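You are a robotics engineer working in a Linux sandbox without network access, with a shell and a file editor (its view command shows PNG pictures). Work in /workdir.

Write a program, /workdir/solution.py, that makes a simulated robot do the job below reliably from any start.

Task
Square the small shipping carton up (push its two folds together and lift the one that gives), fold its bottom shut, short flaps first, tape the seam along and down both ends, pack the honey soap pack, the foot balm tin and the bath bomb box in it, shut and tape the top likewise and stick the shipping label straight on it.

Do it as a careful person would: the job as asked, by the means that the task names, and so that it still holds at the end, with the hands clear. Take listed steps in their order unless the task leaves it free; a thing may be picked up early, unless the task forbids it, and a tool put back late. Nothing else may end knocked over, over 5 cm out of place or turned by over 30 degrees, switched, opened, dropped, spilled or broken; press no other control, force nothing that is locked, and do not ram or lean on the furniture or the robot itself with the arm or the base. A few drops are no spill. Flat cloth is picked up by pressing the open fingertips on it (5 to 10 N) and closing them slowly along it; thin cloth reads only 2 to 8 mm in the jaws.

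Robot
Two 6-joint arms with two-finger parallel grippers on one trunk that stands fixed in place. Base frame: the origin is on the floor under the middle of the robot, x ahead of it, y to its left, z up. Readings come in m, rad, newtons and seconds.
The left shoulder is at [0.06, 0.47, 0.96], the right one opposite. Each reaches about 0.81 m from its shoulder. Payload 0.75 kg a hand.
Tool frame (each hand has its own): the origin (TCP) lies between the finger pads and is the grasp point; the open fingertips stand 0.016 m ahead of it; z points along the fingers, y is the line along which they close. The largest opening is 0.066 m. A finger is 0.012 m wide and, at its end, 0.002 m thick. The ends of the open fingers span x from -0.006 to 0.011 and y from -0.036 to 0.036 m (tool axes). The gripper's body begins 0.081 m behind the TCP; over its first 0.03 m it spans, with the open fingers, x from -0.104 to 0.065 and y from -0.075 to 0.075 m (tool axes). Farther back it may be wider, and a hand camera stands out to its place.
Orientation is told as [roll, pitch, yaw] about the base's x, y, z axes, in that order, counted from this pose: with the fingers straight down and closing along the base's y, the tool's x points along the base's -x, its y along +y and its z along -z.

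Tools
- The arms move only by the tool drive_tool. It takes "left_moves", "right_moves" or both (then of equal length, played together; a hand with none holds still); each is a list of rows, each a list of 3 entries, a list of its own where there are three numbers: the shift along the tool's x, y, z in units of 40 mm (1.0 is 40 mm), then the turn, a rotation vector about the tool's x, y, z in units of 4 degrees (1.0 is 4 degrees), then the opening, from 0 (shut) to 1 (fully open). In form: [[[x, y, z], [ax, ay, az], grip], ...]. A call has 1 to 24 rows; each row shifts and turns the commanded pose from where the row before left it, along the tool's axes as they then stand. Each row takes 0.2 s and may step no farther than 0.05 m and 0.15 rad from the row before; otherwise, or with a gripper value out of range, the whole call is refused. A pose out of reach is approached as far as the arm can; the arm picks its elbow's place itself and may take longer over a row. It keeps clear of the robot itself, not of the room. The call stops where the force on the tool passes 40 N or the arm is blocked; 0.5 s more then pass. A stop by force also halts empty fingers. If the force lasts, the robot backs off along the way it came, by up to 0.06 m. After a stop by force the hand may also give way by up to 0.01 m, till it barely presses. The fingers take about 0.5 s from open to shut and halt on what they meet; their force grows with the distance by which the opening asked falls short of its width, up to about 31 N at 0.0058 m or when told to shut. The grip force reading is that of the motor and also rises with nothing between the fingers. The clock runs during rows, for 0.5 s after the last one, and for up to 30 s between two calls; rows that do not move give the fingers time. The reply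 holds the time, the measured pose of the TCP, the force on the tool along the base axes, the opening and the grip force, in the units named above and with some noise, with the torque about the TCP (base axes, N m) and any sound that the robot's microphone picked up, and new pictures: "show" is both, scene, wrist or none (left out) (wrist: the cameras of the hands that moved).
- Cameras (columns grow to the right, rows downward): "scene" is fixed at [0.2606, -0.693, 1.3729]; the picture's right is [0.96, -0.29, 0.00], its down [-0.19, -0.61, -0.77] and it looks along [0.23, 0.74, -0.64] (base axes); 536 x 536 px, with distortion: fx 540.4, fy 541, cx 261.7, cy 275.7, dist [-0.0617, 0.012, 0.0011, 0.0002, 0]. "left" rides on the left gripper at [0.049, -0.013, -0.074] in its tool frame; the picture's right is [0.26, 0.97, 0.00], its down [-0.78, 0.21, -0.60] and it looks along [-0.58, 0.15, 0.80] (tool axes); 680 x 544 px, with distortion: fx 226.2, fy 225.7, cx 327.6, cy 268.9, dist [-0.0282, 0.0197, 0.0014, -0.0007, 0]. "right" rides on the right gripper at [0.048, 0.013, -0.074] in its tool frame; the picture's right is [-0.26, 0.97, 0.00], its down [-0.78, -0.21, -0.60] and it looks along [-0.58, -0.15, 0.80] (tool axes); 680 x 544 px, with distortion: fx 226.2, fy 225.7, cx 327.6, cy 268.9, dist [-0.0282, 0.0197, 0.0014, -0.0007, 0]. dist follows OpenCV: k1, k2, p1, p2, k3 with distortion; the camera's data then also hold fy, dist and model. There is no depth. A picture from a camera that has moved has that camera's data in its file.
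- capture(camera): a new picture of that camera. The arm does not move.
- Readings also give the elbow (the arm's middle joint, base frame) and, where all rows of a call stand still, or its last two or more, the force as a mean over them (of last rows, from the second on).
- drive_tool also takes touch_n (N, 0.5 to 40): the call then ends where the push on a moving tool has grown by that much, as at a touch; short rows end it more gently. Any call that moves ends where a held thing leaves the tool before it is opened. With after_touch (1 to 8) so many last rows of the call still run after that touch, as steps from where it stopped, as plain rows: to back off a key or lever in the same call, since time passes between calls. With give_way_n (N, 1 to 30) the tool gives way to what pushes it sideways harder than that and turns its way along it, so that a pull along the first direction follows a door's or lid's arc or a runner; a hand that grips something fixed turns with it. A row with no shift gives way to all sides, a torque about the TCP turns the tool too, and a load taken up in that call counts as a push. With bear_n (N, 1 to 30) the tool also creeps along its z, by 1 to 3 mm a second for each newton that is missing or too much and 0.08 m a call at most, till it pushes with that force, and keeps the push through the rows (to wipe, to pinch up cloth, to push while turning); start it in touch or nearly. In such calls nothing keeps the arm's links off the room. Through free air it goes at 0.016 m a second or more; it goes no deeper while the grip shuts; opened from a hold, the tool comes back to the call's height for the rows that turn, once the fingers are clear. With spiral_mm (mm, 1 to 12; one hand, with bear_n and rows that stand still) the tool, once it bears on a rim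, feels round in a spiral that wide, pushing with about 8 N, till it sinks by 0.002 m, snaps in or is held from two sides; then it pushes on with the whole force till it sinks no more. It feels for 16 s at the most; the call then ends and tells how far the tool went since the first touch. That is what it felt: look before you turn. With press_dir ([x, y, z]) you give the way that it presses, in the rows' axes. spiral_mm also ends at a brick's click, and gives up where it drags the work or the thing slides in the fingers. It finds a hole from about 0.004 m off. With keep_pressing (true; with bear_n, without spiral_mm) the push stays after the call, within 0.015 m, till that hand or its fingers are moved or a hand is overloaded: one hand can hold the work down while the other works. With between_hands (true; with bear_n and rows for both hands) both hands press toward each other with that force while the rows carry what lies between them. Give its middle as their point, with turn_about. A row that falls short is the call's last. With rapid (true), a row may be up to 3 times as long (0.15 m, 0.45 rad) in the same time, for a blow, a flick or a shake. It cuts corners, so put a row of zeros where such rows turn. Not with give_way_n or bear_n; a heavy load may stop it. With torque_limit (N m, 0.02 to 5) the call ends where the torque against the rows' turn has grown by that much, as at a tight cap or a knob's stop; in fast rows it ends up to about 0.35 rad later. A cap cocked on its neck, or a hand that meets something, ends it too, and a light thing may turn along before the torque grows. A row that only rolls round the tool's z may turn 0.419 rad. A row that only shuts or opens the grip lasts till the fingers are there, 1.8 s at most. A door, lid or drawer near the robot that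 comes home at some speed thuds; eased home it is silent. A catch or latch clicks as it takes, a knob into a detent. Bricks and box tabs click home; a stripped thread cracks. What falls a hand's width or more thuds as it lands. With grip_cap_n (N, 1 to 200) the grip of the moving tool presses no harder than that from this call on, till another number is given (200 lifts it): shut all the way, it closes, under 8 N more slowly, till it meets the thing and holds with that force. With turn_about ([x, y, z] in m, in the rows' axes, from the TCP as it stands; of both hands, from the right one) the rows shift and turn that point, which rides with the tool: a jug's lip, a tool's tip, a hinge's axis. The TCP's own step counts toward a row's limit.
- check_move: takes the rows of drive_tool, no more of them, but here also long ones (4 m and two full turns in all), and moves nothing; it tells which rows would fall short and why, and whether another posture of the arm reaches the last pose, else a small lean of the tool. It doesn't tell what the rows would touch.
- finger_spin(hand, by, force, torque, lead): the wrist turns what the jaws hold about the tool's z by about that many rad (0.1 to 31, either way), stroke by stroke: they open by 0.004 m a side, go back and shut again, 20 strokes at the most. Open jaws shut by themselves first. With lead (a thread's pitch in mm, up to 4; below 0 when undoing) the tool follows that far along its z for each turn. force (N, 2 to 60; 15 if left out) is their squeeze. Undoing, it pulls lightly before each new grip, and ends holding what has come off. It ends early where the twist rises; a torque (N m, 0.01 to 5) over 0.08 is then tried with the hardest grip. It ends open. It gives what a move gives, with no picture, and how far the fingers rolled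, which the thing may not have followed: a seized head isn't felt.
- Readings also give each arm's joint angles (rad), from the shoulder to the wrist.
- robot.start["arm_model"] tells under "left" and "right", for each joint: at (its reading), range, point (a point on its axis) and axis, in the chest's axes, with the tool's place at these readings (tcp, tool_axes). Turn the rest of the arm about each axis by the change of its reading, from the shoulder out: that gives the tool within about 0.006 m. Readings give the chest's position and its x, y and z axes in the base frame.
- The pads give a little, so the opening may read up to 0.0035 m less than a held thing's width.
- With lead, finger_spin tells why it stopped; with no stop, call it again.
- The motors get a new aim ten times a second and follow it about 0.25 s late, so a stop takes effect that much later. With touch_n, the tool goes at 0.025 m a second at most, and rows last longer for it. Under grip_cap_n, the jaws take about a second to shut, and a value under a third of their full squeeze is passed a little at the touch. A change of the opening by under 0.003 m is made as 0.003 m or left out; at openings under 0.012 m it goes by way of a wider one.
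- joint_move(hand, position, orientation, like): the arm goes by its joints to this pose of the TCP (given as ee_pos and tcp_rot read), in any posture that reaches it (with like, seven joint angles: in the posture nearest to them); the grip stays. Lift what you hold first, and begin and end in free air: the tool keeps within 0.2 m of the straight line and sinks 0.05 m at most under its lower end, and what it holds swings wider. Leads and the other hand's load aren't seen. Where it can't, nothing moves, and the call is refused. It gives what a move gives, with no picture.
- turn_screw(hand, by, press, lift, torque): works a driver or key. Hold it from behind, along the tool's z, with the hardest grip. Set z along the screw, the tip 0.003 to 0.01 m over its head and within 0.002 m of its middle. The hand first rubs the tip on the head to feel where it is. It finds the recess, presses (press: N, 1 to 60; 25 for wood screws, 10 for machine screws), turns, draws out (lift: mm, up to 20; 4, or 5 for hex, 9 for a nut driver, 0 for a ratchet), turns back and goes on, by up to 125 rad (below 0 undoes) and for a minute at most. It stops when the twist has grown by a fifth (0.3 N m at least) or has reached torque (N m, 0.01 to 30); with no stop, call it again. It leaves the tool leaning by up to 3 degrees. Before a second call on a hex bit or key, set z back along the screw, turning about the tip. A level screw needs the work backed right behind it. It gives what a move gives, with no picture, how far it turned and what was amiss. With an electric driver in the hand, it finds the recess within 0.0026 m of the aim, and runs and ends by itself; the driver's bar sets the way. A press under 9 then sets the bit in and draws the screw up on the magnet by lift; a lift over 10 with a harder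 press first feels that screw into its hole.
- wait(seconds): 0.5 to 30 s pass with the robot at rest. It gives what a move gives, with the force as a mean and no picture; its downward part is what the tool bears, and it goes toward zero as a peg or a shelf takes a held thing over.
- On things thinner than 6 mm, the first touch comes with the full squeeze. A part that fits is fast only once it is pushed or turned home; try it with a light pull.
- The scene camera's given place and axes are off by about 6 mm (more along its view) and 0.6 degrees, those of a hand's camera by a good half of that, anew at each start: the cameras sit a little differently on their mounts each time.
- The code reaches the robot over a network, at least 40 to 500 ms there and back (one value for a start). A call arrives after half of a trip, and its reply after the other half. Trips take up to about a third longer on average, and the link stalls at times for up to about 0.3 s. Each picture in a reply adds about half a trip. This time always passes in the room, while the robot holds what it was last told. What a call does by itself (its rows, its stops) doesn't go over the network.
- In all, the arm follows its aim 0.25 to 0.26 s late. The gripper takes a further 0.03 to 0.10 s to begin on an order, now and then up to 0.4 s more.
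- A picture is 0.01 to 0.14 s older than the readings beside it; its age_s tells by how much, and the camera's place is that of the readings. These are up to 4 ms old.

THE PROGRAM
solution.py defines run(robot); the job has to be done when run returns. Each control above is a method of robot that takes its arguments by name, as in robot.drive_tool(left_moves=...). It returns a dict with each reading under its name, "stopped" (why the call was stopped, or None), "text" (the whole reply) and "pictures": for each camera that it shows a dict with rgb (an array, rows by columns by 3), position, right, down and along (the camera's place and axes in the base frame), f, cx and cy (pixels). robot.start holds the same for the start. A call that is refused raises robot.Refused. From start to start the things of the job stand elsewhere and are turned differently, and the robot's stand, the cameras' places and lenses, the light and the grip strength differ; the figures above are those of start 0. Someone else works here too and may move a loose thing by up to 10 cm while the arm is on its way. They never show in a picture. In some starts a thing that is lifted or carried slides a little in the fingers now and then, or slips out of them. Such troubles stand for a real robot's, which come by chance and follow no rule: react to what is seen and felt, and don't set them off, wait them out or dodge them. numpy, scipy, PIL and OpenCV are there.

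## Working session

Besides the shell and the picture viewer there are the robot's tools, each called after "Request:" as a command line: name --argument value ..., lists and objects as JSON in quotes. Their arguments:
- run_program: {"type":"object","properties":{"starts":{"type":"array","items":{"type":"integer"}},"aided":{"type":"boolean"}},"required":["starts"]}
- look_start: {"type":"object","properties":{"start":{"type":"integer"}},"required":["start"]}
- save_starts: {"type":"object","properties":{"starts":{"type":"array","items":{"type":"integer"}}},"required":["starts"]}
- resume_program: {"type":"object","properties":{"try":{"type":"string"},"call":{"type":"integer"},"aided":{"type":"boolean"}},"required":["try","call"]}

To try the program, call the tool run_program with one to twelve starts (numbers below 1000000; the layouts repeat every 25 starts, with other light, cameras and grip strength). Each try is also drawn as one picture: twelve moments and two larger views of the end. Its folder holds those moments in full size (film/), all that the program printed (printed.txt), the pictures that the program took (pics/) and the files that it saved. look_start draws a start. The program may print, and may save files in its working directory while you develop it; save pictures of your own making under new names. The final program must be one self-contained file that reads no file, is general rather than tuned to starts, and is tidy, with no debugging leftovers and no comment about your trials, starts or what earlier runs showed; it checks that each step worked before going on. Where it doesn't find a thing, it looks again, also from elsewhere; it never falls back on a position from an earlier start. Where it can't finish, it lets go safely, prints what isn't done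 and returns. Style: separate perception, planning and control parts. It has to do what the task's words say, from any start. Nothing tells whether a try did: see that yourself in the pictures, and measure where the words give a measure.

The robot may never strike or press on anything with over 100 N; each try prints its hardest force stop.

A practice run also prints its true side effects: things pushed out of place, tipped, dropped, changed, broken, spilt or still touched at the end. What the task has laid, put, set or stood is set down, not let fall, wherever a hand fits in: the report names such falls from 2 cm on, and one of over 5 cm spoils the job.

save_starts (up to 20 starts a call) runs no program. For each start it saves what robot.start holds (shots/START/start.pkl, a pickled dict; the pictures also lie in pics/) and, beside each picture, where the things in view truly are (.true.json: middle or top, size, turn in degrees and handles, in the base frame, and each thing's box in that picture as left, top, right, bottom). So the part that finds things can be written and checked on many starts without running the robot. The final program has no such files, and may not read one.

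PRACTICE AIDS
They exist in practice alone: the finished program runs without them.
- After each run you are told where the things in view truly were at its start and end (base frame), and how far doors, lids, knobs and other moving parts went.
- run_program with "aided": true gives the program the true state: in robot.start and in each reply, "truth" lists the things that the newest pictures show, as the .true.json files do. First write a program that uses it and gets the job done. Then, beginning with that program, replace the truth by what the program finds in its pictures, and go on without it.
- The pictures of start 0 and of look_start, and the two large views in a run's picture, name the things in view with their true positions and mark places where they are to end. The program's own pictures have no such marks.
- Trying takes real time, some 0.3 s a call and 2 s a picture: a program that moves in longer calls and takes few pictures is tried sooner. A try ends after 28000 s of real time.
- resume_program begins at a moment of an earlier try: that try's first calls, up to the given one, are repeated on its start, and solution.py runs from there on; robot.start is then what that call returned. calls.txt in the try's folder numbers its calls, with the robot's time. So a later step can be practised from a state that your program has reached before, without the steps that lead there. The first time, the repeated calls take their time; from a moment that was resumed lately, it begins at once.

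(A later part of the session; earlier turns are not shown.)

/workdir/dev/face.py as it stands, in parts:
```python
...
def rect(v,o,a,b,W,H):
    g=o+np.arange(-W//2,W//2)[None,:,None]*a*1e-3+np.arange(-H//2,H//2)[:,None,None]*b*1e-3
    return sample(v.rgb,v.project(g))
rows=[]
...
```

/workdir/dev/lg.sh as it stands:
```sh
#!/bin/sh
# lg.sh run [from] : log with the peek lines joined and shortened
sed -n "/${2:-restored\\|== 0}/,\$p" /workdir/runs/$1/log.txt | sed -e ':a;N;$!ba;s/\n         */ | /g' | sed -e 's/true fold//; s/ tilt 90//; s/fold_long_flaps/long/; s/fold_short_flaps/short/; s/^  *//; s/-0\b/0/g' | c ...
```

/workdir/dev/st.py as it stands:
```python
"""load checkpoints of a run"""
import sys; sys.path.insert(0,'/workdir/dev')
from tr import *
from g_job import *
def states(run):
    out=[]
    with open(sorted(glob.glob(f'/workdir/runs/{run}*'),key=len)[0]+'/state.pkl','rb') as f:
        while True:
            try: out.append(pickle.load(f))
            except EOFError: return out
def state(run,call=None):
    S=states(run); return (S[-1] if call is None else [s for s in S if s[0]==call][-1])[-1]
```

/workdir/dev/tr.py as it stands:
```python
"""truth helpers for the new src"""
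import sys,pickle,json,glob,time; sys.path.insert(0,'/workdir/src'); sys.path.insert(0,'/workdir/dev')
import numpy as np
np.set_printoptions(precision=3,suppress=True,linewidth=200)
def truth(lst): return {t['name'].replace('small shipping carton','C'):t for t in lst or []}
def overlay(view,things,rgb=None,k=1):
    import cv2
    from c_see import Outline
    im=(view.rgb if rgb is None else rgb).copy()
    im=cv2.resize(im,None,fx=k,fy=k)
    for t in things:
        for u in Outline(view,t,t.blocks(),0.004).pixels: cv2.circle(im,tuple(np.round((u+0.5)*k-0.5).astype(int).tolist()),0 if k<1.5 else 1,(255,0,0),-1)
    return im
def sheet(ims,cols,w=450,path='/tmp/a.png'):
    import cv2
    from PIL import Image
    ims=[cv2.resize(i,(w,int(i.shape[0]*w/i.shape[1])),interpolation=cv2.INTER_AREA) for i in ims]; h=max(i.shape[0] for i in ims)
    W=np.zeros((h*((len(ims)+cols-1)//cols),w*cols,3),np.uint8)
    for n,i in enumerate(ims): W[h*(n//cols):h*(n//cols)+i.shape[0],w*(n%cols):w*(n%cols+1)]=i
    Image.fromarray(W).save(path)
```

```bash
cd /workdir && sed -n 1,260p src/c_see.py
```

```text
from b_things import *

# ======================================================================
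# Perception: things and cameras fitted to outlines in the pictures
# ======================================================================

# Hue of each material as (log R/G, log G/B), counted from that of the table top.
HUES = {"table": (0.0, 0.0), "card": (0.34, 0.2), "yellow": (0.36, 0.88), "purple": (0.36, -0.53),
        "grey": (0.14, -0.09), "blue": (-0.27, -0.5), "tape": (0.62, 0.6), "floor": (0.24, 0.0),
        "green": (-0.2, 0.11)}
MATERIALS = [*HUES, "white"]

# How far a thing may be from where it is expected: shift (m), turn and a carton's angles (rad).
ON_TABLE = np.array([0.1, 0.1, 0.0003, 0.1 * DEG, 0.1 * DEG, 40 * DEG])
IN_JAWS = np.array([0.003, 0.001, 0.003, 0.05 * DEG, 5 * DEG, 0.05 * DEG])
PIXEL_NOISE = 2.0
SURE = 0.6
CERTAIN = 0.75


def sample(image, pixels):
    """A mask or a picture of bytes, read between its pixels on a scale from 0 to 1."""
    image = image * np.uint8(255) if image.dtype == bool else image
    return cv2.remap(image, pixels[..., 0].astype(np.float32), pixels[..., 1].astype(np.float32),
                     cv2.INTER_LINEAR, borderMode=cv2.BORDER_REPLICATE) / 255


def disc(radius):
    return cv2.getStructuringElement(cv2.MORPH_ELLIPSE, (2 * radius + 1, 2 * radius + 1))


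def opened(mask, radius):
    return cv2.morphologyEx(mask.astype(np.uint8), cv2.MORPH_OPEN, disc(radius)) > 0


def hidden_by(blocks, eye, points):
    """Whether any of the blocks stands between an eye and each of the points."""
    inverse = np.linalg.inv((blocks[:, (4, 2, 1)] - blocks[:, :1]) / 2)
    start = np.einsum("bi,bij->bj", eye - blocks.mean(1), inverse)
    run = np.einsum("pi,bij->pbj", points - eye, inverse) + 1e-12
    enters, leaves = np.sort([(-1 - start) / run, (1 - start) / run], 0)
    enters, leaves = enters.max(2), leaves.min(2)
    return ((enters < np.minimum(leaves, 0.97)) & (enters > 0)).any(1)


class View:
    """A picture with its camera and the material of each pixel; q are the joint readings of its arm."""

    def __init__(self, camera, picture, q=None, table_hue=None):
        self.camera, self.q = camera, q
        u, _, v = np.linalg.svd(np.array([picture["right"], picture["down"], picture["along"]]).T)
        self.position, self.R = self.told = np.array(picture["position"], float), u @ v
        self.focal = np.array([picture["f"], picture.get("fy", picture["f"])])
        self.middle = np.array([picture["cx"], picture["cy"]])
        self.lens = np.array(picture.get("dist", np.zeros(5)), float)
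        logs = np.log(cv2.GaussianBlur(np.asarray(picture["rgb"], np.float32), (0, 0), 0.8) + 4)
        hue, light = logs[..., :2] - logs[..., 1:], logs.mean(2)
        green = (hue[..., 0] < -0.01) & (hue[..., 1] > hue[..., 0] + 0.16) & (light > np.log(55))
        plain = green.sum() > 500
        self.table_hue = np.median(hue[green], 0) if table_hue is None and plain else table_hue
        self.grey = np.round(np.exp(light) - 4).astype(np.uint8)
        hue = hue - (0 if self.table_hue is None else self.table_hue)
        light = light - (np.median(light[green]) if plain else np.log(120))
        nearest = np.argmin([2 * (hue[..., 0] - a) ** 2 + (hue[..., 1] - b) ** 2 for a, b in HUES.values()], 0)
        pale = np.isin(nearest, [MATERIALS.index("grey"), MATERIALS.index("floor")])
        self.dark = (light < -0.55) & (pale | (light < -1.2))
        self.material = np.where(pale & (light > 0.05), MATERIALS.index("white"), nearest).astype(np.uint8)
        self.hue = np.clip(np.round(100 * hue), -127, 127).astype(np.int8)
        self.bodies, self.known = {}, {}

    def mask(self, *colours):
        return np.any([self.material == MATERIALS.index(colour) for colour in colours], 0) & ~self.dark

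    def body(self, colours):
        """How much each pixel belongs to a thing of these colours."""
        if colours not in self.bodies:
            mask = self.mask(*colours).astype(np.uint8)
            if "white" in colours:
                mask = cv2.morphologyEx(mask, cv2.MORPH_CLOSE, disc(3))
            elif len(colours) == 1:
                full = np.array(HUES[colours[0]])
                mask |= cv2.dilate(mask, disc(3)) & (self.hue @ full > 45 * full @ full)
            self.bodies[colours] = cv2.GaussianBlur(255 * mask, (0, 0), 0.8)
        return self.bodies[colours]

    def project(self, points):
        local = (points - self.position) @ self.R
        depth = np.maximum(local[..., 2], 0.01)
        x, y = local[..., 0] / depth, local[..., 1] / depth
        k1, k2, p1, p2, k3 = self.lens
        r2 = np.minimum(x * x + y * y, 4.0)
        gain = 1 + r2 * (k1 + r2 * (k2 + r2 * k3))
        bent = np.stack([x * gain + 2 * p1 * x * y + p2 * (r2 + 2 * x * x),
                         y * gain + 2 * p2 * x * y + p1 * (r2 + 2 * y * y)], -1)
        return bent * self.focal + self.middle

    def on_level(self, pixel, height):
        flat = cv2.undistortPoints(((pixel - self.middle) / self.focal).reshape(1, 1, 2), np.eye(3), self.lens)
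        ray = self.R @ np.append(flat, 1)
        return self.position + ray * (height - self.position[2]) / min(ray[2], -1e-3)

    def inside(self, pixels, margin=3):
        return ((pixels > margin) & (pixels < np.array(self.dark.shape[::-1]) - 1 - margin)).all(-1)

    def shadow_of(self, blocks):
        """The pixels that blocks cover."""
        cover = np.zeros(self.dark.shape, np.uint8)
        steps = np.linspace(0, 1, 4)[:, None, None, None]
        points = (blocks[:, BLOCK_EDGES[:, 0]] * (1 - steps) + blocks[:, BLOCK_EDGES[:, 1]] * steps).swapaxes(0, 1)
        ahead = (points - self.position) @ self.R[:, 2] > 0.01
        for pixels, front in zip(np.round(np.clip(self.project(points), -2000, 2000) * 16).astype(np.int32), ahead):
            if front.sum() > 2:
                cv2.fillConvexPoly(cover, cv2.convexHull(pixels[front]), 1, shift=4)
        return cover > 0


class Outline:
    """Points on the outline of a thing in one view, but for those that other known things hide."""

    def __init__(self, view, thing, blocks, spacing=0.008):
        self.view, self.colours = view, thing.colours
        first, last = blocks[:, BLOCK_EDGES[:, 0]], blocks[:, BLOCK_EDGES[:, 1]]
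        counts = (np.linalg.norm(last - first, axis=-1) / spacing).astype(int)
        planes = np.cross(first - view.position, last - view.position)
        sides = np.einsum("bej,bcj->bec", planes, blocks - view.position)
        which, edge = np.nonzero(((sides.min(2) > -1e-10) | (sides.max(2) < 1e-10)) & (counts > 0))
        n = counts[which, edge]
        self.share = ((np.arange(n.sum()) - np.repeat(n.cumsum() - n, n) + 0.5) / np.repeat(n, n))[:, None]
        self.which, self.ends = np.repeat(which, n), BLOCK_EDGES[np.repeat(edge, n)]
        points = self.points(blocks)
        self.pixels = view.project(points)
        along = view.project(points + 0.002 * np.repeat((last - first)[which, edge], n, 0)) - self.pixels
        away = np.repeat((-planes * np.sign(sides.sum(2))[..., None])[which, edge], n, 0)
        outward = view.project(points + 0.001 * away / (np.linalg.norm(away, axis=1, keepdims=True) + 1e-12))
        self.normal = along[:, ::-1] * (1, -1) / (np.linalg.norm(along, axis=1, keepdims=True) + 1e-12)
        self.normal *= np.sign(((outward - self.pixels) * self.normal).sum(1))[:, None]
        others = np.concatenate([NOTHING] + [space for name, space in view.known.items() if name != thing.name])
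        self.keep(view.inside(self.pixels) & ((points - view.position) @ view.R[:, 2] > 0.02)
                  & ~hidden_by(others, view.position, points))
        if len(self.pixels):
            self.keep(sample(view.shadow_of(blocks), self.beside([2.0, 4.5])).max(1) < 0.5)

    def points(self, blocks):
        first, last = (blocks[..., self.which, end, :] for end in self.ends.T)
        return first * (1 - self.share) + last * self.share

    def beside(self, offsets):
        return self.pixels[:, None] + np.asarray(offsets)[:, None] * self.normal[:, None]

    def keep(self, chosen):
        for name in ("share", "which", "ends", "pixels", "normal"):
            setattr(self, name, getattr(self, name)[chosen])

    def match(self, reach):
        """Move the points to the nearest edge of a body of the thing's colours, and drop those without one."""
        if not len(self.pixels):
            return
        offsets = np.arange(-reach - 4, reach + 5)
        pixels = self.beside(offsets)
        blind = np.maximum(sample(self.view.dark, pixels) * (self.colours != LABEL.colours), ~self.view.inside(pixels, 1))
        windows = np.lib.stride_tricks.sliding_window_view(sample(self.view.body(self.colours), pixels), 9, 1)
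        contrast = windows @ np.array([0, 1, 1, 0.5, 0, -0.5, -1, -1, 0]) / 2.5
        contrast *= np.lib.stride_tricks.sliding_window_view(blind, 9, 1)[..., 6:].min(2) < 0.5
        index = np.arange(len(pixels))
        best = (contrast * (1 - 0.5 * np.abs(offsets[4:-4]) / (reach + 1))).argmax(1)
        self.pixels = self.pixels + (offsets[4:-4][best] + windows[index, best][:, 2:7].sum(1) - 2.5)[:, None] * self.normal
        self.keep(contrast[index, best] > 0.55)

    def miss(self, points):
        return ((self.view.project(points) - self.pixels) * self.normal).sum(-1)


class Rig:
    """How the joints, shoulders and cameras truly stand against what the robot tells of them."""

    JOINTS = np.array([1.5, 0.4, 0.4, 3.0, 2.0, 3.0]) * DEG
    BASE = np.array([0.006, 0.006, 0.004, 0.4 * DEG, 0.4 * DEG, 0.01 * DEG])
    MOUNT = np.array([0.004] * 3 + [0.35 * DEG] * 3)
    SPREAD = np.concatenate([JOINTS, BASE, MOUNT, JOINTS, BASE, MOUNT, 2 * MOUNT])

    def __init__(self):
        self.errors = np.zeros(len(self.SPREAD))

    def linkage(self, hand):
        return Linkage(hand, self.errors[18 * HANDS.index(hand):][:12])

    def place(self, view):
        """Put the view's camera where it truly was, and note how each error shifts and turns it."""
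        position, R = view.told
        view.shifts, view.turns = np.zeros((2, len(self.errors), 3))
        k = 36
        if view.camera in HANDS:
            k = 18 * HANDS.index(view.camera) + 12
            read = Linkage(view.camera).forward(view.q)
            points, lines, true_p, true_R = self.linkage(view.camera).chain(view.q)
            position, R = true_p + true_R @ read.R.T @ (position - read.p), true_R @ read.R.T @ R
            view.shifts[k - 12:k - 6], view.turns[k - 12:k - 6] = np.cross(lines, position - points), lines
            view.shifts[k - 6:k - 3] = view.turns[k - 3:k] = np.eye(3)
            view.shifts[k - 3:k] = np.cross(np.eye(3), position - points[0])
        view.position, view.R = position + R @ self.errors[k:k + 3], R @ turn(self.errors[k + 3:k + 6])
        view.shifts[k:k + 3] = view.turns[k + 3:k + 6] = R.T
        return view


def refine(things, spreads, views, reaches, rig=None):
    """Things moved onto their outlines; with a rig, that is corrected along with them."""
    starts = np.cumsum([0] + [len(spread) for spread in spreads])
    firmness = np.concatenate(list(spreads) + ([rig.SPREAD] if rig else [])) ** -2.0
    total = np.concatenate([np.zeros(starts[-1])] + ([rig.errors] if rig else []))
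    for reach in reaches:
        slopes, misses = [np.zeros((0, len(total)))], [np.zeros(0)]
        for thing, first, last in zip(things, starts, starts[1:]):
            blocks = thing.blocks()
            changes = np.array([thing.moved(step).blocks() - blocks for step in 1e-4 * np.eye(last - first)]) / 1e-4
            for view in views:
                outline = Outline(view, thing, blocks)
                outline.match(reach)
                points = outline.points(blocks)
                misses.append(outline.miss(points))
                rise = (outline.miss(points + 1e-4 * np.eye(3)[:, None]) - misses[-1]).T / 1e-4
                slopes.append(np.zeros((len(points), len(total))))
                slopes[-1][:, first:last] = (outline.points(changes) * rise).sum(2).T
                if rig:
                    slopes[-1][:, starts[-1]:] = -rise @ view.shifts.T - np.cross(points - view.position, rise) @ view.turns.T
        slopes, misses, step = np.concatenate(slopes), np.concatenate(misses), np.zeros(len(total))
        noise = max(PIXEL_NOISE, reach / 2)
        for _ in range(5):
            weighted = slopes.T / (1 + ((misses + slopes @ step) / (0.3 * reach)) ** 2) / noise ** 2
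            step = -np.linalg.solve(weighted @ slopes + np.diag(firmness), weighted @ misses + firmness * total)
        total += step
        things = [thing.moved(step[first:last]) for thing, first, last in zip(things, starts, starts[1:])]
        if rig:
            rig.errors = total[starts[-1]:].copy()
            for view in views:
                rig.place(view)
    return things


def agreement(thing, views):
    """The share of the thing's visible outline that the pictures bear out."""
    blocks, found, wanted = thing.blocks(), 0, 0
    for view in views:
        outline = Outline(view, thing, blocks)
        if len(outline.pixels):
            if thing.colours != LABEL.colours:
                outline.keep(sample(view.dark, outline.beside([-3.0, 0.0, 3.0])).max(1) < 0.5)
            wanted += len(outline.pixels)
            outline.match(3)
            found += (np.abs(outline.miss(outline.points(blocks))) < 2.5).sum()
    return found / (wanted + 5)


def sightings(thing, views):
    """Places over the table where a patch of the thing's colours has about the thing's size."""
    places = []
    for view in views:
        _, _, stats, centres = cv2.connectedComponentsWithStats(opened(view.body(thing.colours) > 127, 2).astype(np.uint8))
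        for area, centre in zip(stats[1:, 4], centres[1:]):
            place = view.on_level(centre, thing.blocks()[..., 2].mean())
            if area > 60 and 0.15 < place[0] < 0.85 and abs(place[1]) < 0.8:
```

```bash
cd /workdir && sh dev/lg.sh 084_start5 "== 6" 190 | head -90
```

```text
== 6 tape the seam of the bottom #540 t825 cpu67
confirm #547 t834 tape gun [458 -630 768] -1 err[6 1 -1] yaw -1.0 tilt 0 agree 0.79 0s
ready for fetch_gun #548 right room 12 
fetch_gun:141 #549 R[406 -649 763] lag[-1 1 -1] a0.1 w45.9 F[1 0 2]
fetch_gun:142 #550 R[405 -649 761] lag[-1 1 0] a0.1 w21.6 F[1 -1 4]
fetch_gun:146 #551 R[401 -647 838] lag[3 -1 3] a0.6 w21.9 F[-1 0 -5]
fetch_gun:148 #552 R[404 -648 1022] lag[0 0 0] a0.4 w21.6 F[0 -1 -5]
gun_in_view #564 t861 tape gun [506 -283 1123] -153 err[4 -1 -2] yaw -154.0 tilt 77 agree 0.60 2s
gun_in_view #574 t874 tape gun [513 -271 1111] 146 err[4 -1 -4] yaw 141.0 agree 0.58 2s
confirm #581 t882 carton [383 -111 864] az-43.5 [92 51 53 94 97] err[4 0 -2]~1  91.8 [53 53 97 95] [? ? 0 0] yaw -43.0 agree 0.90 0s
ready for tape #584 left room 12 
tape:202 #585 L[330 -62 942] lag[-1 3 -11] a1.4 w30.5 F[0 0 8]
press [0 0 3] #587 L[331 -60 934] lag[-1 1 0] a0.5 w30.5 F[1 -1 12]
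locate #591 t896 carton [384 -111 864] az-43.1 [91 90 90 90 90] err[4 0 -3]~2  90.8 [91 91 97 95] [? ? 0 0] yaw -43.0 agree 0.92 0s
set_roller:179 #592 R[538 -242 1043] lag[0 1 0] a0.4 w21.6 F[0 0 -3]
press [-23 21 0] #597 R[514 -218 1046] lag[2 -3 -2] a2.4 w22.7 F[6 -2 -4]
roller in hand [181 13 73] | [5 0 -3]~2  90.8 [91 91 97 95] [? ? 0 0] yaw -43.0 tape gun [529 -246 988] 138 err[14 -12 -2] yaw 118.0 tilt 91
heard rip, rip #599 roller[124 1 -4]
roll_end:192 #599 R[513 -215 1103] lag[3 -5 0] a1.6 w23.2 F[2 -1 -7]
set_roller:179 #600 R[490 -195 1127] lag[0 -1 0] a0.3 w21.6 F[3 1 -3]
heard rip #601 roller[106 -2 14]
press [0 0 -3] #602 R[491 -197 1122] lag[-1 1 1] a0.8 w21.6 F[1 2 4]
roller in hand [183 12 74] | [5 -1 -2]~1  90.8 [91 91 97 95] [? ? 0 0] yaw -43.0 tape gun [507 -227 1064] 137 err[17 -16 -1] yaw 122.0 tilt 92
heard rip, rip #604 roller[57 0 14]
tape:210 #604 R[443 -152 1127] lag[-3 3 -2] a0.9 w21.6 F[2 -1 5]
tape:212 #605 L[314 -42 1012] lag[-2 0 -2] a0.4 w65.6 F[2 -3 1]
REFUSED joint_move it found no way there; nothing moved
glide:217 #607 L[443 -75 1272] lag[-2 1 2] a0.5 w65.6 F[0 1 2]
tape:214 #613 L[431 -52 915] lag[-3 -1 -1] a0.5 w44.6 F[0 0 0]
press [0 0 -1] #615 L[430 -52 912] lag[-3 -1 0] a0.7 w45.9 F[2 0 13]
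heard rip, rip #616 roller[-1 4 17]
tape:217 #616 R[381 -91 1130] lag[-4 1 -6] a1.0 w21.6 F[0 -2 6]
heard rip #617 roller[-48 3 18]
tape:217 #617 R[340 -54 1130] lag[-5 3 -6] a0.8 w21.6 F[1 -1 7]
heard rip #618 roller[-102 0 14]
tape:217 #618 R[300 -17 1126] lag[-3 2 -2] a0.5 w21.6 F[1 -2 3]
set_roller:179 #619 R[183 95 1038] lag[-1 -1 1] a0.5 w21.6 F[0 0 -3]
heard rip #620 roller[-120 2 -12]
press [24 -22 0] #624 R[206 71 1045] lag[-1 0 -6] a2.0 w22.4 F[-5 7 -3]
roller in hand [168 25 67] | [6 -1 -2]~1  90.7 [91 91 97 95] [? ? 0 0] yaw -43.0 tape gun [233 32 1041] -43 err[-5 6 22] yaw -42.0 tilt 91
roll_end:192 #626 R[209 74 985] lag[-4 -3 -5] a0.9 w23.5 F[-5 6 -1]
roll_end:192 #628 R[209 73 985] lag[-4 -2 -5] a1.1 w24.0 F[-7 6 2]
heard snap #629 roller[-191 1 40]
tape:219 #629 R[248 32 1138] lag[-1 -1 0] a0.2 w21.9 F[0 1 -5]
tape:220 #630 L[443 -39 957] lag[-1 0 -3] a0.5 w44.6 F[0 0 -1]
== 7 put the gun back and check the seam of the bottom #630 t976 cpu73
put_back:191 #636 R[408 -652 897] lag[-4 4 -6] a1.2 w21.9 F[-1 0 1]
put_back:193 #637 R[405 -651 766] lag[-1 3 -1] a0.8 w21.9 F[0 1 1]
let_go:181 #638 R[404 -650 765] lag[0 2 0] a0.7 w45.6 F[0 0 0]
put_back:196 #639 R[404 -650 871] lag[0 2 0] a0.4 w45.6 F[-1 0 -1]
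confirm #643 t996 None  0s
expected tape gun [458 -630 768] -1 err[-1 8 -1] yaw -2.0 tilt 0
locate #649 t1002 tape gun [467 -638 768] -3 err[8 0 -1] yaw -2.0 tilt 0 agree 0.90 0s
locate #658 t1014 carton [381 -105 864] az-42.5 [91 77 81 90 90] err[4 1 -2]~0  90.7 [91 91 97 95] [1 1 0 0] yaw -43.0 agree 0.94 1s
confirm #664 t1022 tape gun [465 -638 768] -2 err[6 0 -1] yaw -2.0 tilt 0 agree 0.76 0s
ready for fetch_gun #667 right room 12 
fetch_gun:141 #668 R[410 -654 759] lag[1 0 1] a0.4 w45.6 F[0 0 0]
fetch_gun:142 #669 R[409 -654 759] lag[2 0 2] a0.5 w21.6 F[1 0 3]
fetch_gun:146 #670 R[409 -654 842] lag[1 0 -1] a0.3 w21.9 F[0 -1 -4]
fetch_gun:148 #671 R[411 -654 1021] lag[0 0 -1] a0.7 w21.6 F[1 -1 -5]
gun_in_view #682 t1051 tape gun [523 -255 1110] 60 err[2 -3 -5] yaw 61.0 tilt 112 agree 0.48 2s
gun_in_view #693 t1065 tape gun [510 -260 1112] 145 err[5 -1 -2] yaw 141.0 agree 0.59 2s
confirm #701 t1074 carton [381 -106 864] az-42.9 [91 77 81 90 90] err[4 0 -2]~1  90.7 [91 91 97 95] [? ? ? 0] yaw -43.0 agree 0.89 0s
ready for tape #703 left room 12 
tape:202 #704 L[326 -57 938] lag[2 1 -6] a0.4 w31.3 F[2 -4 1]
press [0 0 0] #705 L[326 -56 933] lag[2 -1 -1] a0.2 w31.1 F[-1 2 13]
locate #709 t1086 carton [381 -106 864] az-42.8 [91 90 90 90 90] err[5 0 -2]~1  90.7 [91 91 97 95] [? ? ? 0] yaw -43.0 agree 0.92 0s
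set_roller:179 #710 R[540 -231 1044] lag[0 -1 1] a0.5 w21.6 F[0 1 -3]
press [-21 19 0] #715 R[517 -208 1048] lag[2 -4 -3] a2.0 w22.7 F[5 -2 -4]
roller in hand [148 14 132] | [5 0 -2]~1  90.7 [91 91 97 95] [? ? ? 0] yaw -43.0 tape gun [528 -238 987] 136 err[14 -9 -3] yaw 125.0 tilt 91
heard rip #717 roller[123 1 -5]
roll_end:192 #717 R[516 -207 1104] lag[3 -5 2] a1.6 w22.7 F[3 -2 -6]
heard rip, rip, rip #718 roller[122 0 -32]
heard rip #719 roller[122 1 -2]
roll_end:192 #719 R[514 -206 1108] lag[5 -7 -2] a2.2 w23.0 F[3 -1 -6]
set_roller:179 #720 R[492 -190 1131] lag[1 2 -2] a0.3 w21.9 F[3 1 -4]
press [0 0 0] #721 R[492 -191 1128] lag[1 4 1] a0.6 w21.6 F[2 1 2]
roller in hand [151 14 135] | [5 0 -2]~1  90.7 [91 91 97 95] [? ? ? 0] yaw -43.0 tape gun [503 -225 1065] 143 err[15 -12 -3] yaw 142.0 tilt 90
heard rip, rip #723 roller[58 -1 12]
tape:210 #723 R[445 -144 1131] lag[-3 3 1] a0.8 w21.6 F[2 0 4]
tape:212 #724 L[313 -42 1014] lag[-1 0 -2] a0.3 w65.9 F[2 -4 0]
REFUSED joint_move it found no way there; nothing moved
glide:217 #727 L[558 93 1309] lag[-1 -1 3] a0.6 w65.9 F[-1 1 1]
tape:214 #730 L[427 -50 914] lag[-2 1 0] a0.4 w45.1 F[1 -1 1]
press [0 0 -2] #732 L[426 -50 912] lag[-1 1 0] a0.3 w46.2 F[2 -2 11]
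heard rip, rip #733 roller[-1 0 14]
tape:217 #733 R[380 -84 1133] lag[-2 3 -2] a0.4 w21.6 F[-1 -2 4]
heard rip, rip #734 roller[-47 0 14]
tape:217 #734 R[341 -47 1133] lag[-5 3 -2] a0.5 w21.6 F[0 -2 4]
heard rip #735 roller[-102 -3 10]
```

```bash
cd /workdir && sed -n 260,470p src/c_see.py
```

```text
            if area > 60 and 0.15 < place[0] < 0.85 and abs(place[1]) < 0.8:
                ratio = area / max(1, view.shadow_of(thing.centred(place).blocks()).sum())
                if 0.3 < ratio < 2.5:
                    places.append((abs(np.log(ratio)), place))
    distinct = []
    for _, place in sorted(places, key=lambda one: one[0] - sum(np.linalg.norm(one[1] - p) < 0.03 for _, p in places)):
        if all(np.linalg.norm(place - other) > 0.03 for other in distinct):
            distinct.append(place)
    return distinct[:6]


def overlap(thing, views):
    """How much of the thing falls on its colours in the pictures."""
    blocks = thing.blocks()
    points = (0.75 * blocks + 0.25 * blocks.mean(1, keepdims=True)).reshape(1, -1, 3)
    return sum(sample(view.body(thing.colours), pixels)[view.inside(pixels)].sum()
               for view in views for pixels in [view.project(points)])


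def best_fit(guesses, spread, views):
    """The guess that fits the pictures best, refined, and its agreement with them."""
    guesses = sorted(guesses, key=lambda guess: -overlap(guess, views))[:8]
    rough = [refine([guess], [spread], views, (24, 14, 8))[0] for guess in guesses]
    if not rough:
        return None, 0.0
    if len(rough) > 1:
        rough.sort(key=lambda thing: -agreement(thing, views))
    thing = refine(rough[:1], [spread], views, (10, 6, 4, 3))[0]
    return thing, agreement(thing, views)


def guesses_for(thing, views):
    """The thing, resting as it does, at each of its sightings and turned every way."""
    if thing.colours == GUN.colours:
        roll, _ = best_fit(guesses_for(ROLL.at(thing.p), views), ON_TABLE, views)
        return [thing.at(roll.p - R @ ROLL_IN_GUN, R) for R in map(about_z, np.arange(0, 360, 10) * DEG) if roll]
    middle = thing.blocks().mean((0, 1)) - thing.middle
    return [thing.centred(place - Q @ middle, Q @ thing.R) for place in sightings(thing, views)
            for Q in [about_z(a * DEG) for a in range(-thing.symmetry // 2, thing.symmetry // 2 or 1, 15)]]


def spread_of(thing):
    """How far a thing may be from where it is expected. A flap that is shut or bears the carton stays as it is."""
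    if not isinstance(thing, Carton):
        return ON_TABLE
    flaps = np.where(thing.angles[1:] > 80, 1.0, [10.0] * 4 + [2.0] * 4) if thing.R[2, 2] > 0.9 else np.ones(8)
    return np.concatenate([ON_TABLE, np.append(1.5 if thing.angles[1:].max() > 80 else 10.0, flaps) * DEG])


def search(thing, views):
    """The thing wherever on the table the pictures show it, or None."""
    found, share = best_fit(guesses_for(thing, views), spread_of(thing), views)
    return found if share > SURE else None


def locate(guesses, views):
    """A thing in the state that fits the pictures best, at its expected place or else elsewhere; or None."""
    found, share = max((best_fit([guess], spread_of(guess), views) for guess in guesses), key=lambda fit: fit[1])
    if share > CERTAIN:
        return found
    found, share = max([(found, share)] + [best_fit(guesses_for(guess, views), spread_of(guess), views) for guess in guesses],
                       key=lambda fit: fit[1])
    return found if share > SURE else None


def confirm(thing, views):
    """The thing corrected by pictures from close by, or None if it is no longer there."""
    found = refine([thing], [spread_of(thing) / 25], views, (14, 9, 5, 3))[0]
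    return found if agreement(found, views) > SURE and np.linalg.norm(found.middle - thing.middle) < 0.012 else None


def short_flap_angle(carton, side, views):
    """The angle at which a folded short flap's edge shows as a step from its lit face to the dim inside."""
    hinge, along, _ = carton.hinge(side)
    angles = np.arange(30, 116, 2)
    outward, face = np.array([carton.flap_axes(side, a) for a in angles]).swapaxes(0, 1)[:, :, None]
    edge = hinge + np.linspace(-0.055, 0.055, 12)[:, None] * along + FLAP * outward + CARD / 2 * face
    contrast = np.zeros(len(angles))
    for view in views:
        pixels = view.project(edge)
        normal = (view.project(edge + 0.002 * along) - pixels)[..., ::-1] * (1, -1)
        normal *= 2 * np.sign((normal * (view.project(edge + 0.002 * outward) - pixels)).sum(-1, keepdims=True))
        inner, outer = pixels - normal, pixels + normal
        seen = (view.inside(pixels) & (sample(view.body(carton.colours), inner) > 0.5)
                & (sample(view.dark & (view.material != MATERIALS.index("card")), outer) < 0.5))
        step = np.log((sample(view.grey, inner) + 0.015) / (sample(view.grey, outer) + 0.015))
        contrast += (np.clip(step, -0.1, 0.3) * seen).mean(1)
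    return angles[contrast.argmax()] if contrast.max() > 0.35 else carton.flap(side)


def gun_in_view(gun, hand, views):
    """The gun in the tool axes of the hand that holds it, as the pictures show it to have swung between the jaws."""
    hanging = Thing(gun.name, gun.colours, gun.blocks())
    hanging.step_axes = hand.R
    guesses = [hanging.at(hand.p, hand.R @ about_y(a * DEG)) for a in range(-28, 29, 7)]
    found = max((refine([guess], [IN_JAWS], views, (14, 10, 7, 5, 3))[0] for guess in guesses),
                key=lambda one: agreement(one, views))
    if agreement(found, views) < 0.25:
        raise Failed("the tape gun does not hang from the hand as it should")
    return gun.carried(ORIGIN, found).carried(hand, ORIGIN)


def shows_inside(carton, good, views):
    """Whether a hand's camera sees the colours of one of the goods within the carton."""
    return any((view.mask(*good.colours) & view.shadow_of(carton.inside()[None])).sum() > 80
               for view in views if view.camera in HANDS and view.position[2] > carton.top)


def bare_share(carton, points, normal, views):
    """The share of these points on a face of the carton that are seen, but nowhere seen to bear tape."""
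    seen, taped = np.zeros((2, len(points)), bool)
    for view in views:
        pixels, rays = view.project(points), view.position - points
        others = np.concatenate([space for name, space in view.known.items() if name != carton.name])
        open_to_view = (view.inside(pixels) & (rays @ view.R[:, 2] < 0) & (rays @ normal > 0.3 * np.linalg.norm(rays, axis=1))
                        & ~hidden_by(others, view.position, points) & (sample(view.dark, pixels[None])[0] < 0.5))
        seen |= open_to_view
        taped |= open_to_view & (sample(view.mask("tape"), pixels[None])[0] > 0.5)
    return (seen & ~taped).mean()


def untaped(carton, views):
    """The greatest share that is seen to be bare, of the seam's two lips and of the tape's place on each end wall."""
    seam, end = carton.R[:, 0], LENGTH / 2 + CARD
    top = [seam_point(carton, along, across) for along in np.linspace(-0.1, 0.1, 21) for across in (-0.006, 0.006)]
    walls = [([seam_point(carton, side * end, 0, -down) for down in np.linspace(0.012, 0.032, 6)], side * seam) for side in (1, -1)]
    return max(bare_share(carton, np.array(points), normal, views) for points, normal in [(top, Z)] + walls)


def seen_on_table(views, cells, colour):
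    """For each view and each place of the table's plane, whether it is seen in that colour."""
    seen = []
    for view in views:
        pixels = view.project(cells)
        ahead = view.inside(pixels) & ((cells - view.position) @ view.R[:, 2] > 0.05)
        seen.append(ahead & (sample(view.mask(colour), pixels) > 0.9))
    return np.array(seen)


def largest_patch(mask):
    _, labels, stats, _ = cv2.connectedComponentsWithStats(opened(mask, 1).astype(np.uint8))
    if len(stats) < 2:
        raise Failed("the table is not in sight")
    return labels == 1 + stats[1:, 4].argmax()


def map_table(views, carton):
    """The table's outline as half planes, and the leaflet that stands at its back. The flat carton may part it in two."""
    cells = np.stack(np.meshgrid(np.arange(0.1, 1.0, 0.01), np.arange(-1.0, 0.8, 0.01), [TABLE]), -1)[:, :, 0]
    table = seen_on_table(views, cells, "table")
    outward = np.array([((view.position[0] > cells[..., 0]) | (cells[..., 0] > 0.38))
                        & ((view.position[1] < cells[..., 1]) | (cells[..., 1] < 0.2)) for view in views])
    top = (table & outward).any(0) & (table.sum(0) > 1)
    top = opened(top, 1) & largest_patch(top | (np.linalg.norm(cells - carton.middle, axis=-1) < 0.22))
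    edges = ConvexHull(cells[top][:, :2]).equations
    within = (cells[..., :2] @ edges[:, :2].T + edges[:, 2]).max(-1) < 0
    hidden = cells[largest_patch(within & (seen_on_table(views, cells, "white").sum(0) > 2 + 3 * table.sum(0)))]
    foot = hidden[hidden[:, 0] < hidden[:, 0].min() + 0.08]
    guess = LEAFLET.at([foot[:, 0].mean() + 0.03, foot[:, 1].mean(), TABLE])
    return edges, refine([guess], [ON_TABLE / (2, 2, 1, 1, 1, 4)], views, (24, 14, 8, 5))[0]


class World:
    """What is known of the cameras and arms, the table, and the things on it."""

    def __init__(self):
        self.rig, self.hues = Rig(), {}
        self.edges = self.leaflet = None
        self.things = {}

    def view(self, arms, camera, picture, q):
        view = View(camera, picture, q, self.hues.get(camera))
        self.hues[camera] = view.table_hue
        view.known = {thing.name: thing.blocks() for thing in self.things.values() if thing} | {"arms": arms}
        return self.rig.place(view)

    def survey(self, views):
        """Correct the rig by the things in sight and find them all; the names of those that are not found."""
        kinds = [Carton().lying(np.zeros(3), -90), SOAP.resting(), BOMB.resting(), LABEL.resting(LABEL_LEVEL)]
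        marks = [search(kind, [view for view in views if view.camera == "scene"]) or search(kind, views) for kind in kinds]
        marks = [mark for mark in marks if mark]
        marks = refine(marks, [spread_of(mark) for mark in marks], views, (30, 24, 18, 12, 8, 5, 3, 3), self.rig)
        self.things = {mark.name: mark for mark in marks if agreement(mark, views) > SURE}
        for kind in kinds + [TIN.resting(), GUN.resting()]:
            self.things[kind.name] = self.things.get(kind.name) or search(kind, views)
        missing = [name for name, thing in self.things.items() if thing is None]
        if not missing:
            self.edges, self.leaflet = map_table(views, self.carton)
            self.things["carton"] = self.carton.lying(self.carton.middle, wrap(self.carton.azimuth + 90, 180) - 90)
            self.take_label(self.things[LABEL.name])
        return missing

    def take_label(self, label):
        self.things[LABEL.name] = label = label.at(label.p, about_z(wrap(azimuth_of(label.R[:, 0]), 180) * DEG))
        self.things[FEEDER.name] = FEEDER.at(label.p, label.R)

    @property
    def carton(self):
        return self.things["carton"]

    def margin(self, points):
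        """How far points lie within the table's edges, at the least."""
        return -(points.reshape(-1, 3)[:, :2] @ self.edges[:, :2].T + self.edges[:, 2]).max()
```

```bash
cd /workdir && export OMP_NUM_THREADS=1; for s in 3 5 13 14; do echo "## $s"; grep -nE "^== (7|13)|untaped|locate.*carton.*\[9[01] 9[01] 9" runs/084_start$s/log.txt | cut -c1-100 | head -20; done
```

```text
## 3
171:  locate #665 t1002 carton [424 -86 864] az-40.3 [90 90 90 90 90] err[4 -0 -3]~1 true fold 90.5 
204:== 7 put the gun back and check the seam of the bottom #700 t1070 cpu87
210:  locate #721 t1101 carton [422 -84 864] az-40.0 [90 90 90 90 90] err[4 -1 -2]~1 true fold 90.5 
211:  untaped 0.00
218:  locate #755 t1163 carton [419 -84 792] az-109.4 [91 1 3 -0 1] err[4 -2 0]~2 true fold 90.3 [0 
227:  locate #779 t1198 carton [398 -79 792] az-40.8 [90 0 3 3 -0] err[4 -1 -0]~1 true fold 90.3 [0 
283:  locate #983 t1502 carton [380 27 790] az-60.2 [89 -37 -34 1 90] err[4 -1 -2]~1 true fold 90.3 
315:  locate #1129 t1705 carton [389 9 790] az-29.2 [90 51 53 90 94] err[3 -0 -2]~1 true fold 90.4 [
328:  locate #1168 t1760 carton [390 10 790] az-29.6 [90 90 90 90 90] err[4 1 -2]~1 true fold 90.4 [
363:== 13 put the gun back and check the seam of the top #1201 t1825 cpu111
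371:  locate #1227 t1861 carton [388 12 790] az-29.8 [90 80 62 90 90] err[3 -1 -2]~1 true fold 90.3 
383:  locate #1266 t1916 carton [389 12 791] az-30.1 [90 90 90 90 90] err[4 -0 -1]~1 true fold 90.3 
425:  locate #1325 t2017 carton [387 12 791] az-29.7 [90 79 60 90 90] err[3 -1 -1]~1 true fold 90.3 
437:  locate #1363 t2070 carton [388 13 791] az-30.0 [90 90 90 90 90] err[4 -0 -1]~0 true fold 90.3 
478:  locate #1425 t2175 carton [387 15 791] az-29.9 [90 80 64 90 90] err[3 -0 -1]~1 true fold 90.3 
490:  locate #1465 t2231 carton [388 15 791] az-30.2 [90 90 90 90 90] err[4 0 -1]~1 true fold 90.3 [
533:  locate #1522 t2340 carton [387 15 790] az-29.7 [90 79 61 90 90] err[4 -1 -2]~1 true fold 90.2 
536:  locate #1539 t2358 carton [386 15 790] az-29.7 [90 80 65 90 90] err[3 -1 -2]~1 true fold 90.2 
551:  locate #1594 t2432 carton [387 16 791] az-29.9 [90 90 90 90 90] err[4 -0 -1]~0 true fold 90.2 
596:  locate #1659 t2546 carton [386 17 791] az-29.8 [90 80 60 90 90] err[3 -0 -1]~1 true fold 90.2 
## 5
157:  locate #591 t896 carton [384 -111 864] az-43.1 [91 90 90 90 90] err[4 -0 -3]~2 true fold 90.8 
192:== 7 put the gun back and check the seam of the bottom #630 t976 cpu73
200:  locate #658 t1014 carton [381 -105 864] az-42.5 [91 77 81 90 90] err[4 1 -2]~0 true fold 90.7 
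213:  locate #709 t1086 carton [381 -106 864] az-42.8 [91 90 90 90 90] err[5 0 -2]~1 true fold 90.7 
255:  locate #766 t1196 carton [379 -104 864] az-42.2 [91 77 81 90 90] err[4 1 -2]~0 true fold 90.7 
267:  locate #804 t1251 carton [379 -104 864] az-42.9 [91 90 90 90 90] err[4 -0 -2]~2 true fold 90.7
310:  locate #861 t1362 carton [378 -101 864] az-42.2 [91 77 81 90 90] err[4 1 -2]~0 true fold 90.6 
322:  locate #902 t1419 carton [379 -102 864] az-42.4 [91 90 90 90 90] err[5 -0 -2]~1 true fold 90.6
366:  locate #958 t1527 carton [376 -99 864] az-41.9 [91 77 80 90 90] err[4 1 -2]~0 true fold 90.6 [
369:  locate #975 t1545 carton [376 -99 864] az-41.9 [90 77 81 90 90] err[4 0 -2]~0 true fold 90.6 [
381:  locate #1016 t1603 carton [377 -99 864] az-42.5 [91 90 90 90 90] err[5 0 -2]~1 true fold 90.6 
423:  locate #1074 t1707 carton [376 -96 864] az-41.8 [91 78 80 90 90] err[4 0 -2]~1 true fold 90.6 
435:  locate #1112 t1762 carton [376 -97 864] az-42.4 [91 90 90 90 90] err[5 0 -2]~1 true fold 90.5 
475:  locate #1167 t1865 carton [375 -94 864] az-41.6 [91 78 80 90 90] err[4 1 -2]~1 true fold 90.5 
488:  locate #1215 t1932 carton [375 -94 864] az-42.2 [91 90 90 90 90] err[5 0 -2]~1 true fold 90.5 
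530:  locate #1273 t2038 carton [372 -90 864] az-41.7 [91 77 79 90 90] err[4 1 -2]~0 true fold 90.5 
533:  locate #1290 t2057 carton [372 -90 864] az-41.7 [90 76 81 90 90] err[4 1 -2]~0 true fold 90.5 
546:  locate #1336 t2122 carton [373 -90 864] az-42.0 [90 90 90 90 90] err[5 0 -2]~1 true fold 90.5 
587:  locate #1394 t2228 carton [370 -87 864] az-41.6 [91 78 80 90 90] err[4 1 -2]~1 true fold 90.5 
599:  locate #1433 t2284 carton [371 -87 865] az-41.9 [90 89 90 90 90] err[5 0 -1]~1 true fold 90.5 
## 13
175:  locate #653 t946 carton [422 -85 865] az-38.8 [90 90 90 90 90] err[-2 -3 -1]~1 true fold 90.8 
208:== 7 put the gun back and check the seam of the bottom #687 t1011 cpu77
214:  locate #708 t1042 carton [419 -81 865] az-38.9 [90 79 60 90 90] err[-2 -5 -1]~1 true fold 90.7
226:  locate #750 t1098 carton [419 -79 865] az-38.8 [90 90 90 90 90] err[-2 -4 -1]~1 true fold 90.7
264:  locate #807 t1197 carton [418 -78 865] az-39.0 [90 90 90 90 90] err[-2 -4 -1]~1 true fold 90.7
265:  untaped 0.00
337:  locate #1060 t1569 carton [379 24 791] az-60.7 [89 -36 -36 1 90] err[-1 -3 -1]~1 true fold 90.
347:  locate #1110 t1638 carton [380 26 791] az-60.8 [89 -36 -33 90 98] err[-1 -3 -1]~1 true fold 90
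357:  locate #1136 t1671 carton [395 -53 791] az-42.9 [89 -36 -32 90 98] err[-2 -4 -1]~1 true fold 9
369:  locate #1210 t1770 carton [394 -51 791] az-42.1 [89 51 54 90 98] err[-3 -4 -1]~1 true fold 90.
382:  locate #1251 t1826 carton [395 -50 791] az-42.2 [89 90 90 90 90] err[-2 -3 -1]~1 true fold 90.
416:== 13 put the gun back and check the seam of the top #1284 t1890 cpu108
422:  locate #1304 t1919 carton [393 -45 791] az-42.8 [89 90 90 90 90] err[-2 -4 -1]~0 true fold 90.
423:  untaped 0.00
## 14
170:  locate #630 t788 carton [383 -109 864] az-41.3 [90 90 90 90 90] err[1 -1 -2]~1 true fold 90.3 
206:== 7 put the gun back and check the seam of the bottom #666 t857 cpu77
212:  locate #686 t883 carton [380 -106 864] az-41.1 [91 90 90 90 90] err[1 -2 -2]~1 true fold 90.3 
213:  untaped 1.00
225:  locate #726 t929 carton [380 -106 864] az-40.9 [90 90 89 90 90] err[0 -2 -2]~1 true fold 90.3 
263:  locate #779 t1010 carton [379 -105 865] az-41.1 [90 90 90 90 90] err[1 -2 -1]~1 true fold 90.3
264:  untaped 0.00
368:  locate #1193 t1523 carton [395 -14 790] az-30.5 [90 51 53 90 90] err[1 -1 -2]~0 true fold 90.1
381:  locate #1229 t1565 carton [395 -13 790] az-30.9 [90 90 90 90 90] err[1 -0 -2]~1 true fold 90.1
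417:== 13 put the gun back and check the seam of the top #1265 t1633 cpu106
423:  locate #1286 t1660 carton [395 -14 790] az-29.7 [90 90 90 90 90] err[1 -2 -2]~1 true fold 90.1
424:  untaped 1.00
436:  locate #1327 t1707 carton [395 -13 790] az-30.0 [90 90 90 90 90] err[1 -0 -2]~1 true fold 90.1
476:  locate #1382 t1797 carton [395 -14 791] az-29.8 [90 90 90 90 90] err[1 -1 -1]~1 true fold 90.1
477:  untaped 0.17
485:  locate #1420 t1836 carton [352 -57 791] az-29.8 [90 90 89 90 90] err[1 -2 -1]~1 true fold 90.1
```

```bash
cd /workdir && export OMP_NUM_THREADS=1; python3 dev/face.py 084 14:686:700 14:779:790 14:1286:1300 14:1382:1420 5:658:670 3:1227:1240 13:708:720 13:1304:1330; sh dev/lg.sh 084_start14 "== 6" 170 | sed -n 12,42p
```

```text
tape:202 #624 L[327 -61 942] lag[1 3 -10] a1.2 w30.5 F[-2 1 8]
press [0 0 3] #626 L[327 -61 935] lag[1 3 -1] a0.6 w30.4 F[0 -1 13]
locate #630 t788 carton [383 -109 864] az-41.3 [90 90 90 90 90] err[1 -1 -2]~1  90.3 [91 91 96 96] [1 2 ? 0] yaw -41.0 agree 0.91 0s
set_roller:179 #631 R[542 -236 1046] lag[1 0 0] a0.4 w21.8 F[0 0 -4]
press [-26 23 0] #636 R[515 -211 1047] lag[1 -2 -1] a1.9 w23.4 F[8 -2 -4]
roller in hand [141 10 139] | [1 -1 -2]~1  90.3 [91 91 96 96] [1 ? ? 0] yaw -41.0 tape gun [533 -238 986] 139 err[15 -12 -2] yaw 109.0 tilt 91
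heard rip #638 roller[123 1 -1]
roll_end:192 #638 R[513 -208 1109] lag[4 -5 -3] a1.9 w23.6 F[2 -2 -6]
heard rip #639 roller[120 1 -30]
heard rip #640 roller[120 0 -2]
roll_end:192 #640 R[511 -205 1108] lag[6 -8 -1] a2.4 w24.0 F[3 -1 -5]
set_roller:179 #641 R[490 -190 1130] lag[0 1 0] a0.4 w21.8 F[3 1 -2]
heard rip #642 roller[109 -1 17]
press [0 0 0] #642 R[491 -192 1130] lag[-1 2 -1] a0.5 w21.7 F[4 1 3]
roller in hand [144 10 143] | [1 -2 -2]~1  90.3 [91 91 96 96] [1 ? ? 0] yaw -41.0 tape gun [511 -222 1065] 140 err[23 -15 -2] yaw 147.0 tilt 89
heard rip, rip #644 roller[59 0 14]
tape:210 #644 R[441 -147 1133] lag[-2 2 -2] a0.5 w21.7 F[2 0 5]
tape:212 #645 L[313 -41 1010] lag[-3 -1 0] a0.3 w65.5 F[2 -3 1]
tape:214 #651 L[430 -49 914] lag[-4 -2 0] a0.6 w44.7 F[0 0 2]
press [0 0 0] #652 L[429 -50 913] lag[-3 -1 1] a0.4 w46.3 F[0 2 12]
heard rip, rip #653 roller[2 1 17]
tape:217 #653 R[376 -90 1135] lag[-3 3 -4] a0.5 w21.7 F[0 -2 4]
heard rip #654 roller[-48 1 17]
tape:217 #654 R[334 -52 1135] lag[-4 3 -5] a0.4 w21.7 F[1 -3 4]
heard rip #655 roller[-97 -1 12]
tape:217 #655 R[295 -19 1130] lag[-5 5 0] a0.7 w21.7 F[1 -4 2]
set_roller:179 #656 R[168 92 1039] lag[1 1 1] a0.7 w21.7 F[1 -1 -4]
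press [26 -23 0] #660 R[203 66 1045] lag[-8 3 -5] a1.7 w23.1 F[-3 6 -2]
roller in hand [132 24 130] | [3 -1 -2]~1  90.3 [91 91 96 97] [? ? 0 0] yaw -41.0 tape gun [234 25 1039] -42 err[1 7 25] yaw -44.0 tilt 90
roll_end:192 #662 R[199 68 986] lag[-5 1 -4] a0.9 w23.2 F[-4 4 0]
heard snap, rip #663 roller[-119 4 -53]
```

View /tmp/a.png

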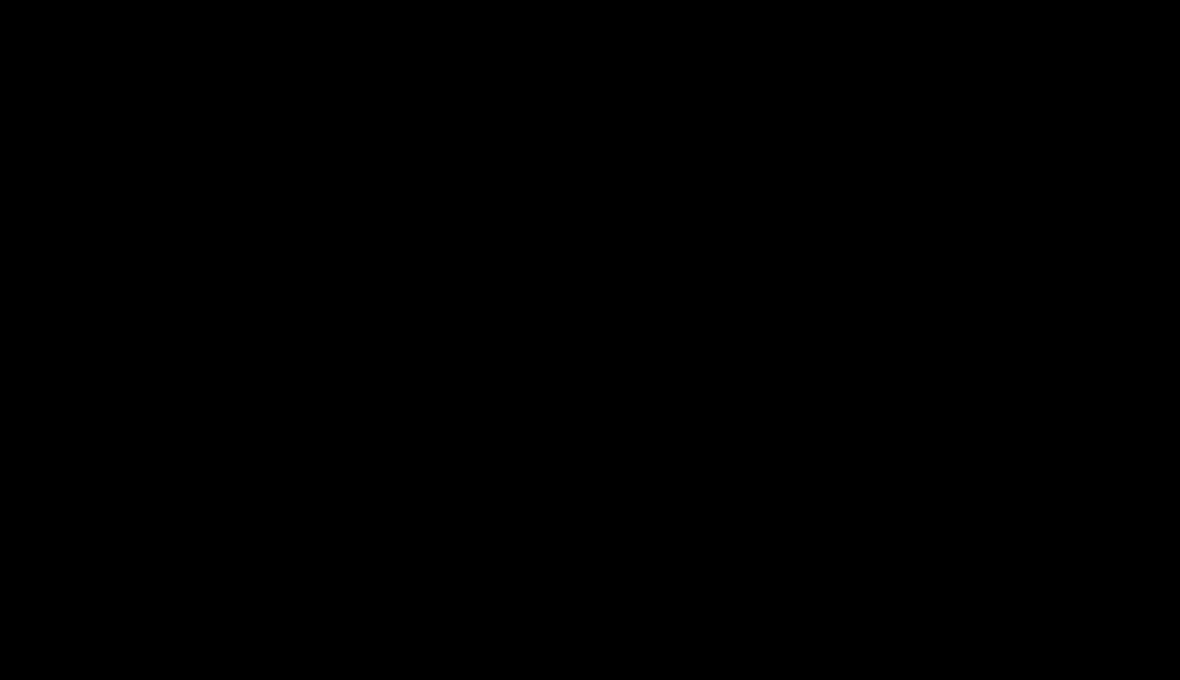

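```bash
cd /workdir && export OMP_NUM_THREADS=1; cat dev/lk.py; sed -i 's/return sample(v.rgb,v.project(g))/return (sample(v.rgb,v.project(g))*255).astype(np.uint8)/' dev/face.py; python3 dev/face.py 084 14:686:700 14:779:790 14:1286:1300 14:1382:1420 5:658:670 3:1227:1240 13:708:720 13:1304:1330
```

```text
"""looks of a run: load(run) -> list of dict(name,call,args,views(),truth,result)"""
import sys; sys.path.insert(0,'/workdir/dev')
from st import *
from PIL import Image
import os,re
def load(run):
    d=sorted(glob.glob(f'/workdir/runs/{run}*'),key=len)[0]+'/'; out=[]
    with open(d+'looks.pkl','rb') as f:
        while True:
            try: name,n,args,vs,errors,T,r=pickle.load(f)
            except EOFError: break
            out.append(dict(name=name,call=n,args=args,vs=vs,errors=errors,truth=T,result=r,dir=d))
    order=sorted({v[2] for o in out for v in o['vs']})
    files=sorted(glob.glob(d+'pics/*.png'),key=lambda p:int(os.path.basename(p).split('_')[0]))
    caps=[int(l.split()[0]) for l in open(d+'calls.txt') if l.split()[-1]=='capture']
    files=files[-len(caps):] if len(files)>=len(caps) else files
    m=dict(zip(caps[-len(files):],files))
    for o in out: o['files']=[m.get(v[2]) for v in o['vs']]
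    return out
def views(o):
    rig=Rig(); rig.errors=o['errors']; V=[]
    for (cam,q,call,hue,*known),f in zip(o['vs'],o['files']):
        assert cam in f,(cam,f)
        j=json.load(open(f[:-4]+'.json')); j=j.get('camera',j) if isinstance(j.get('camera'),dict) else j
        j['rgb']=np.array(Image.open(f).convert('RGB')); v=rig.place(View(cam,j,q,hue)); v.rgb=j['rgb']; v.known=known[0] if known else {}; V.append(v)
    return V
def at(L,call): return [o for o in L if o['call']==call][-1]
```

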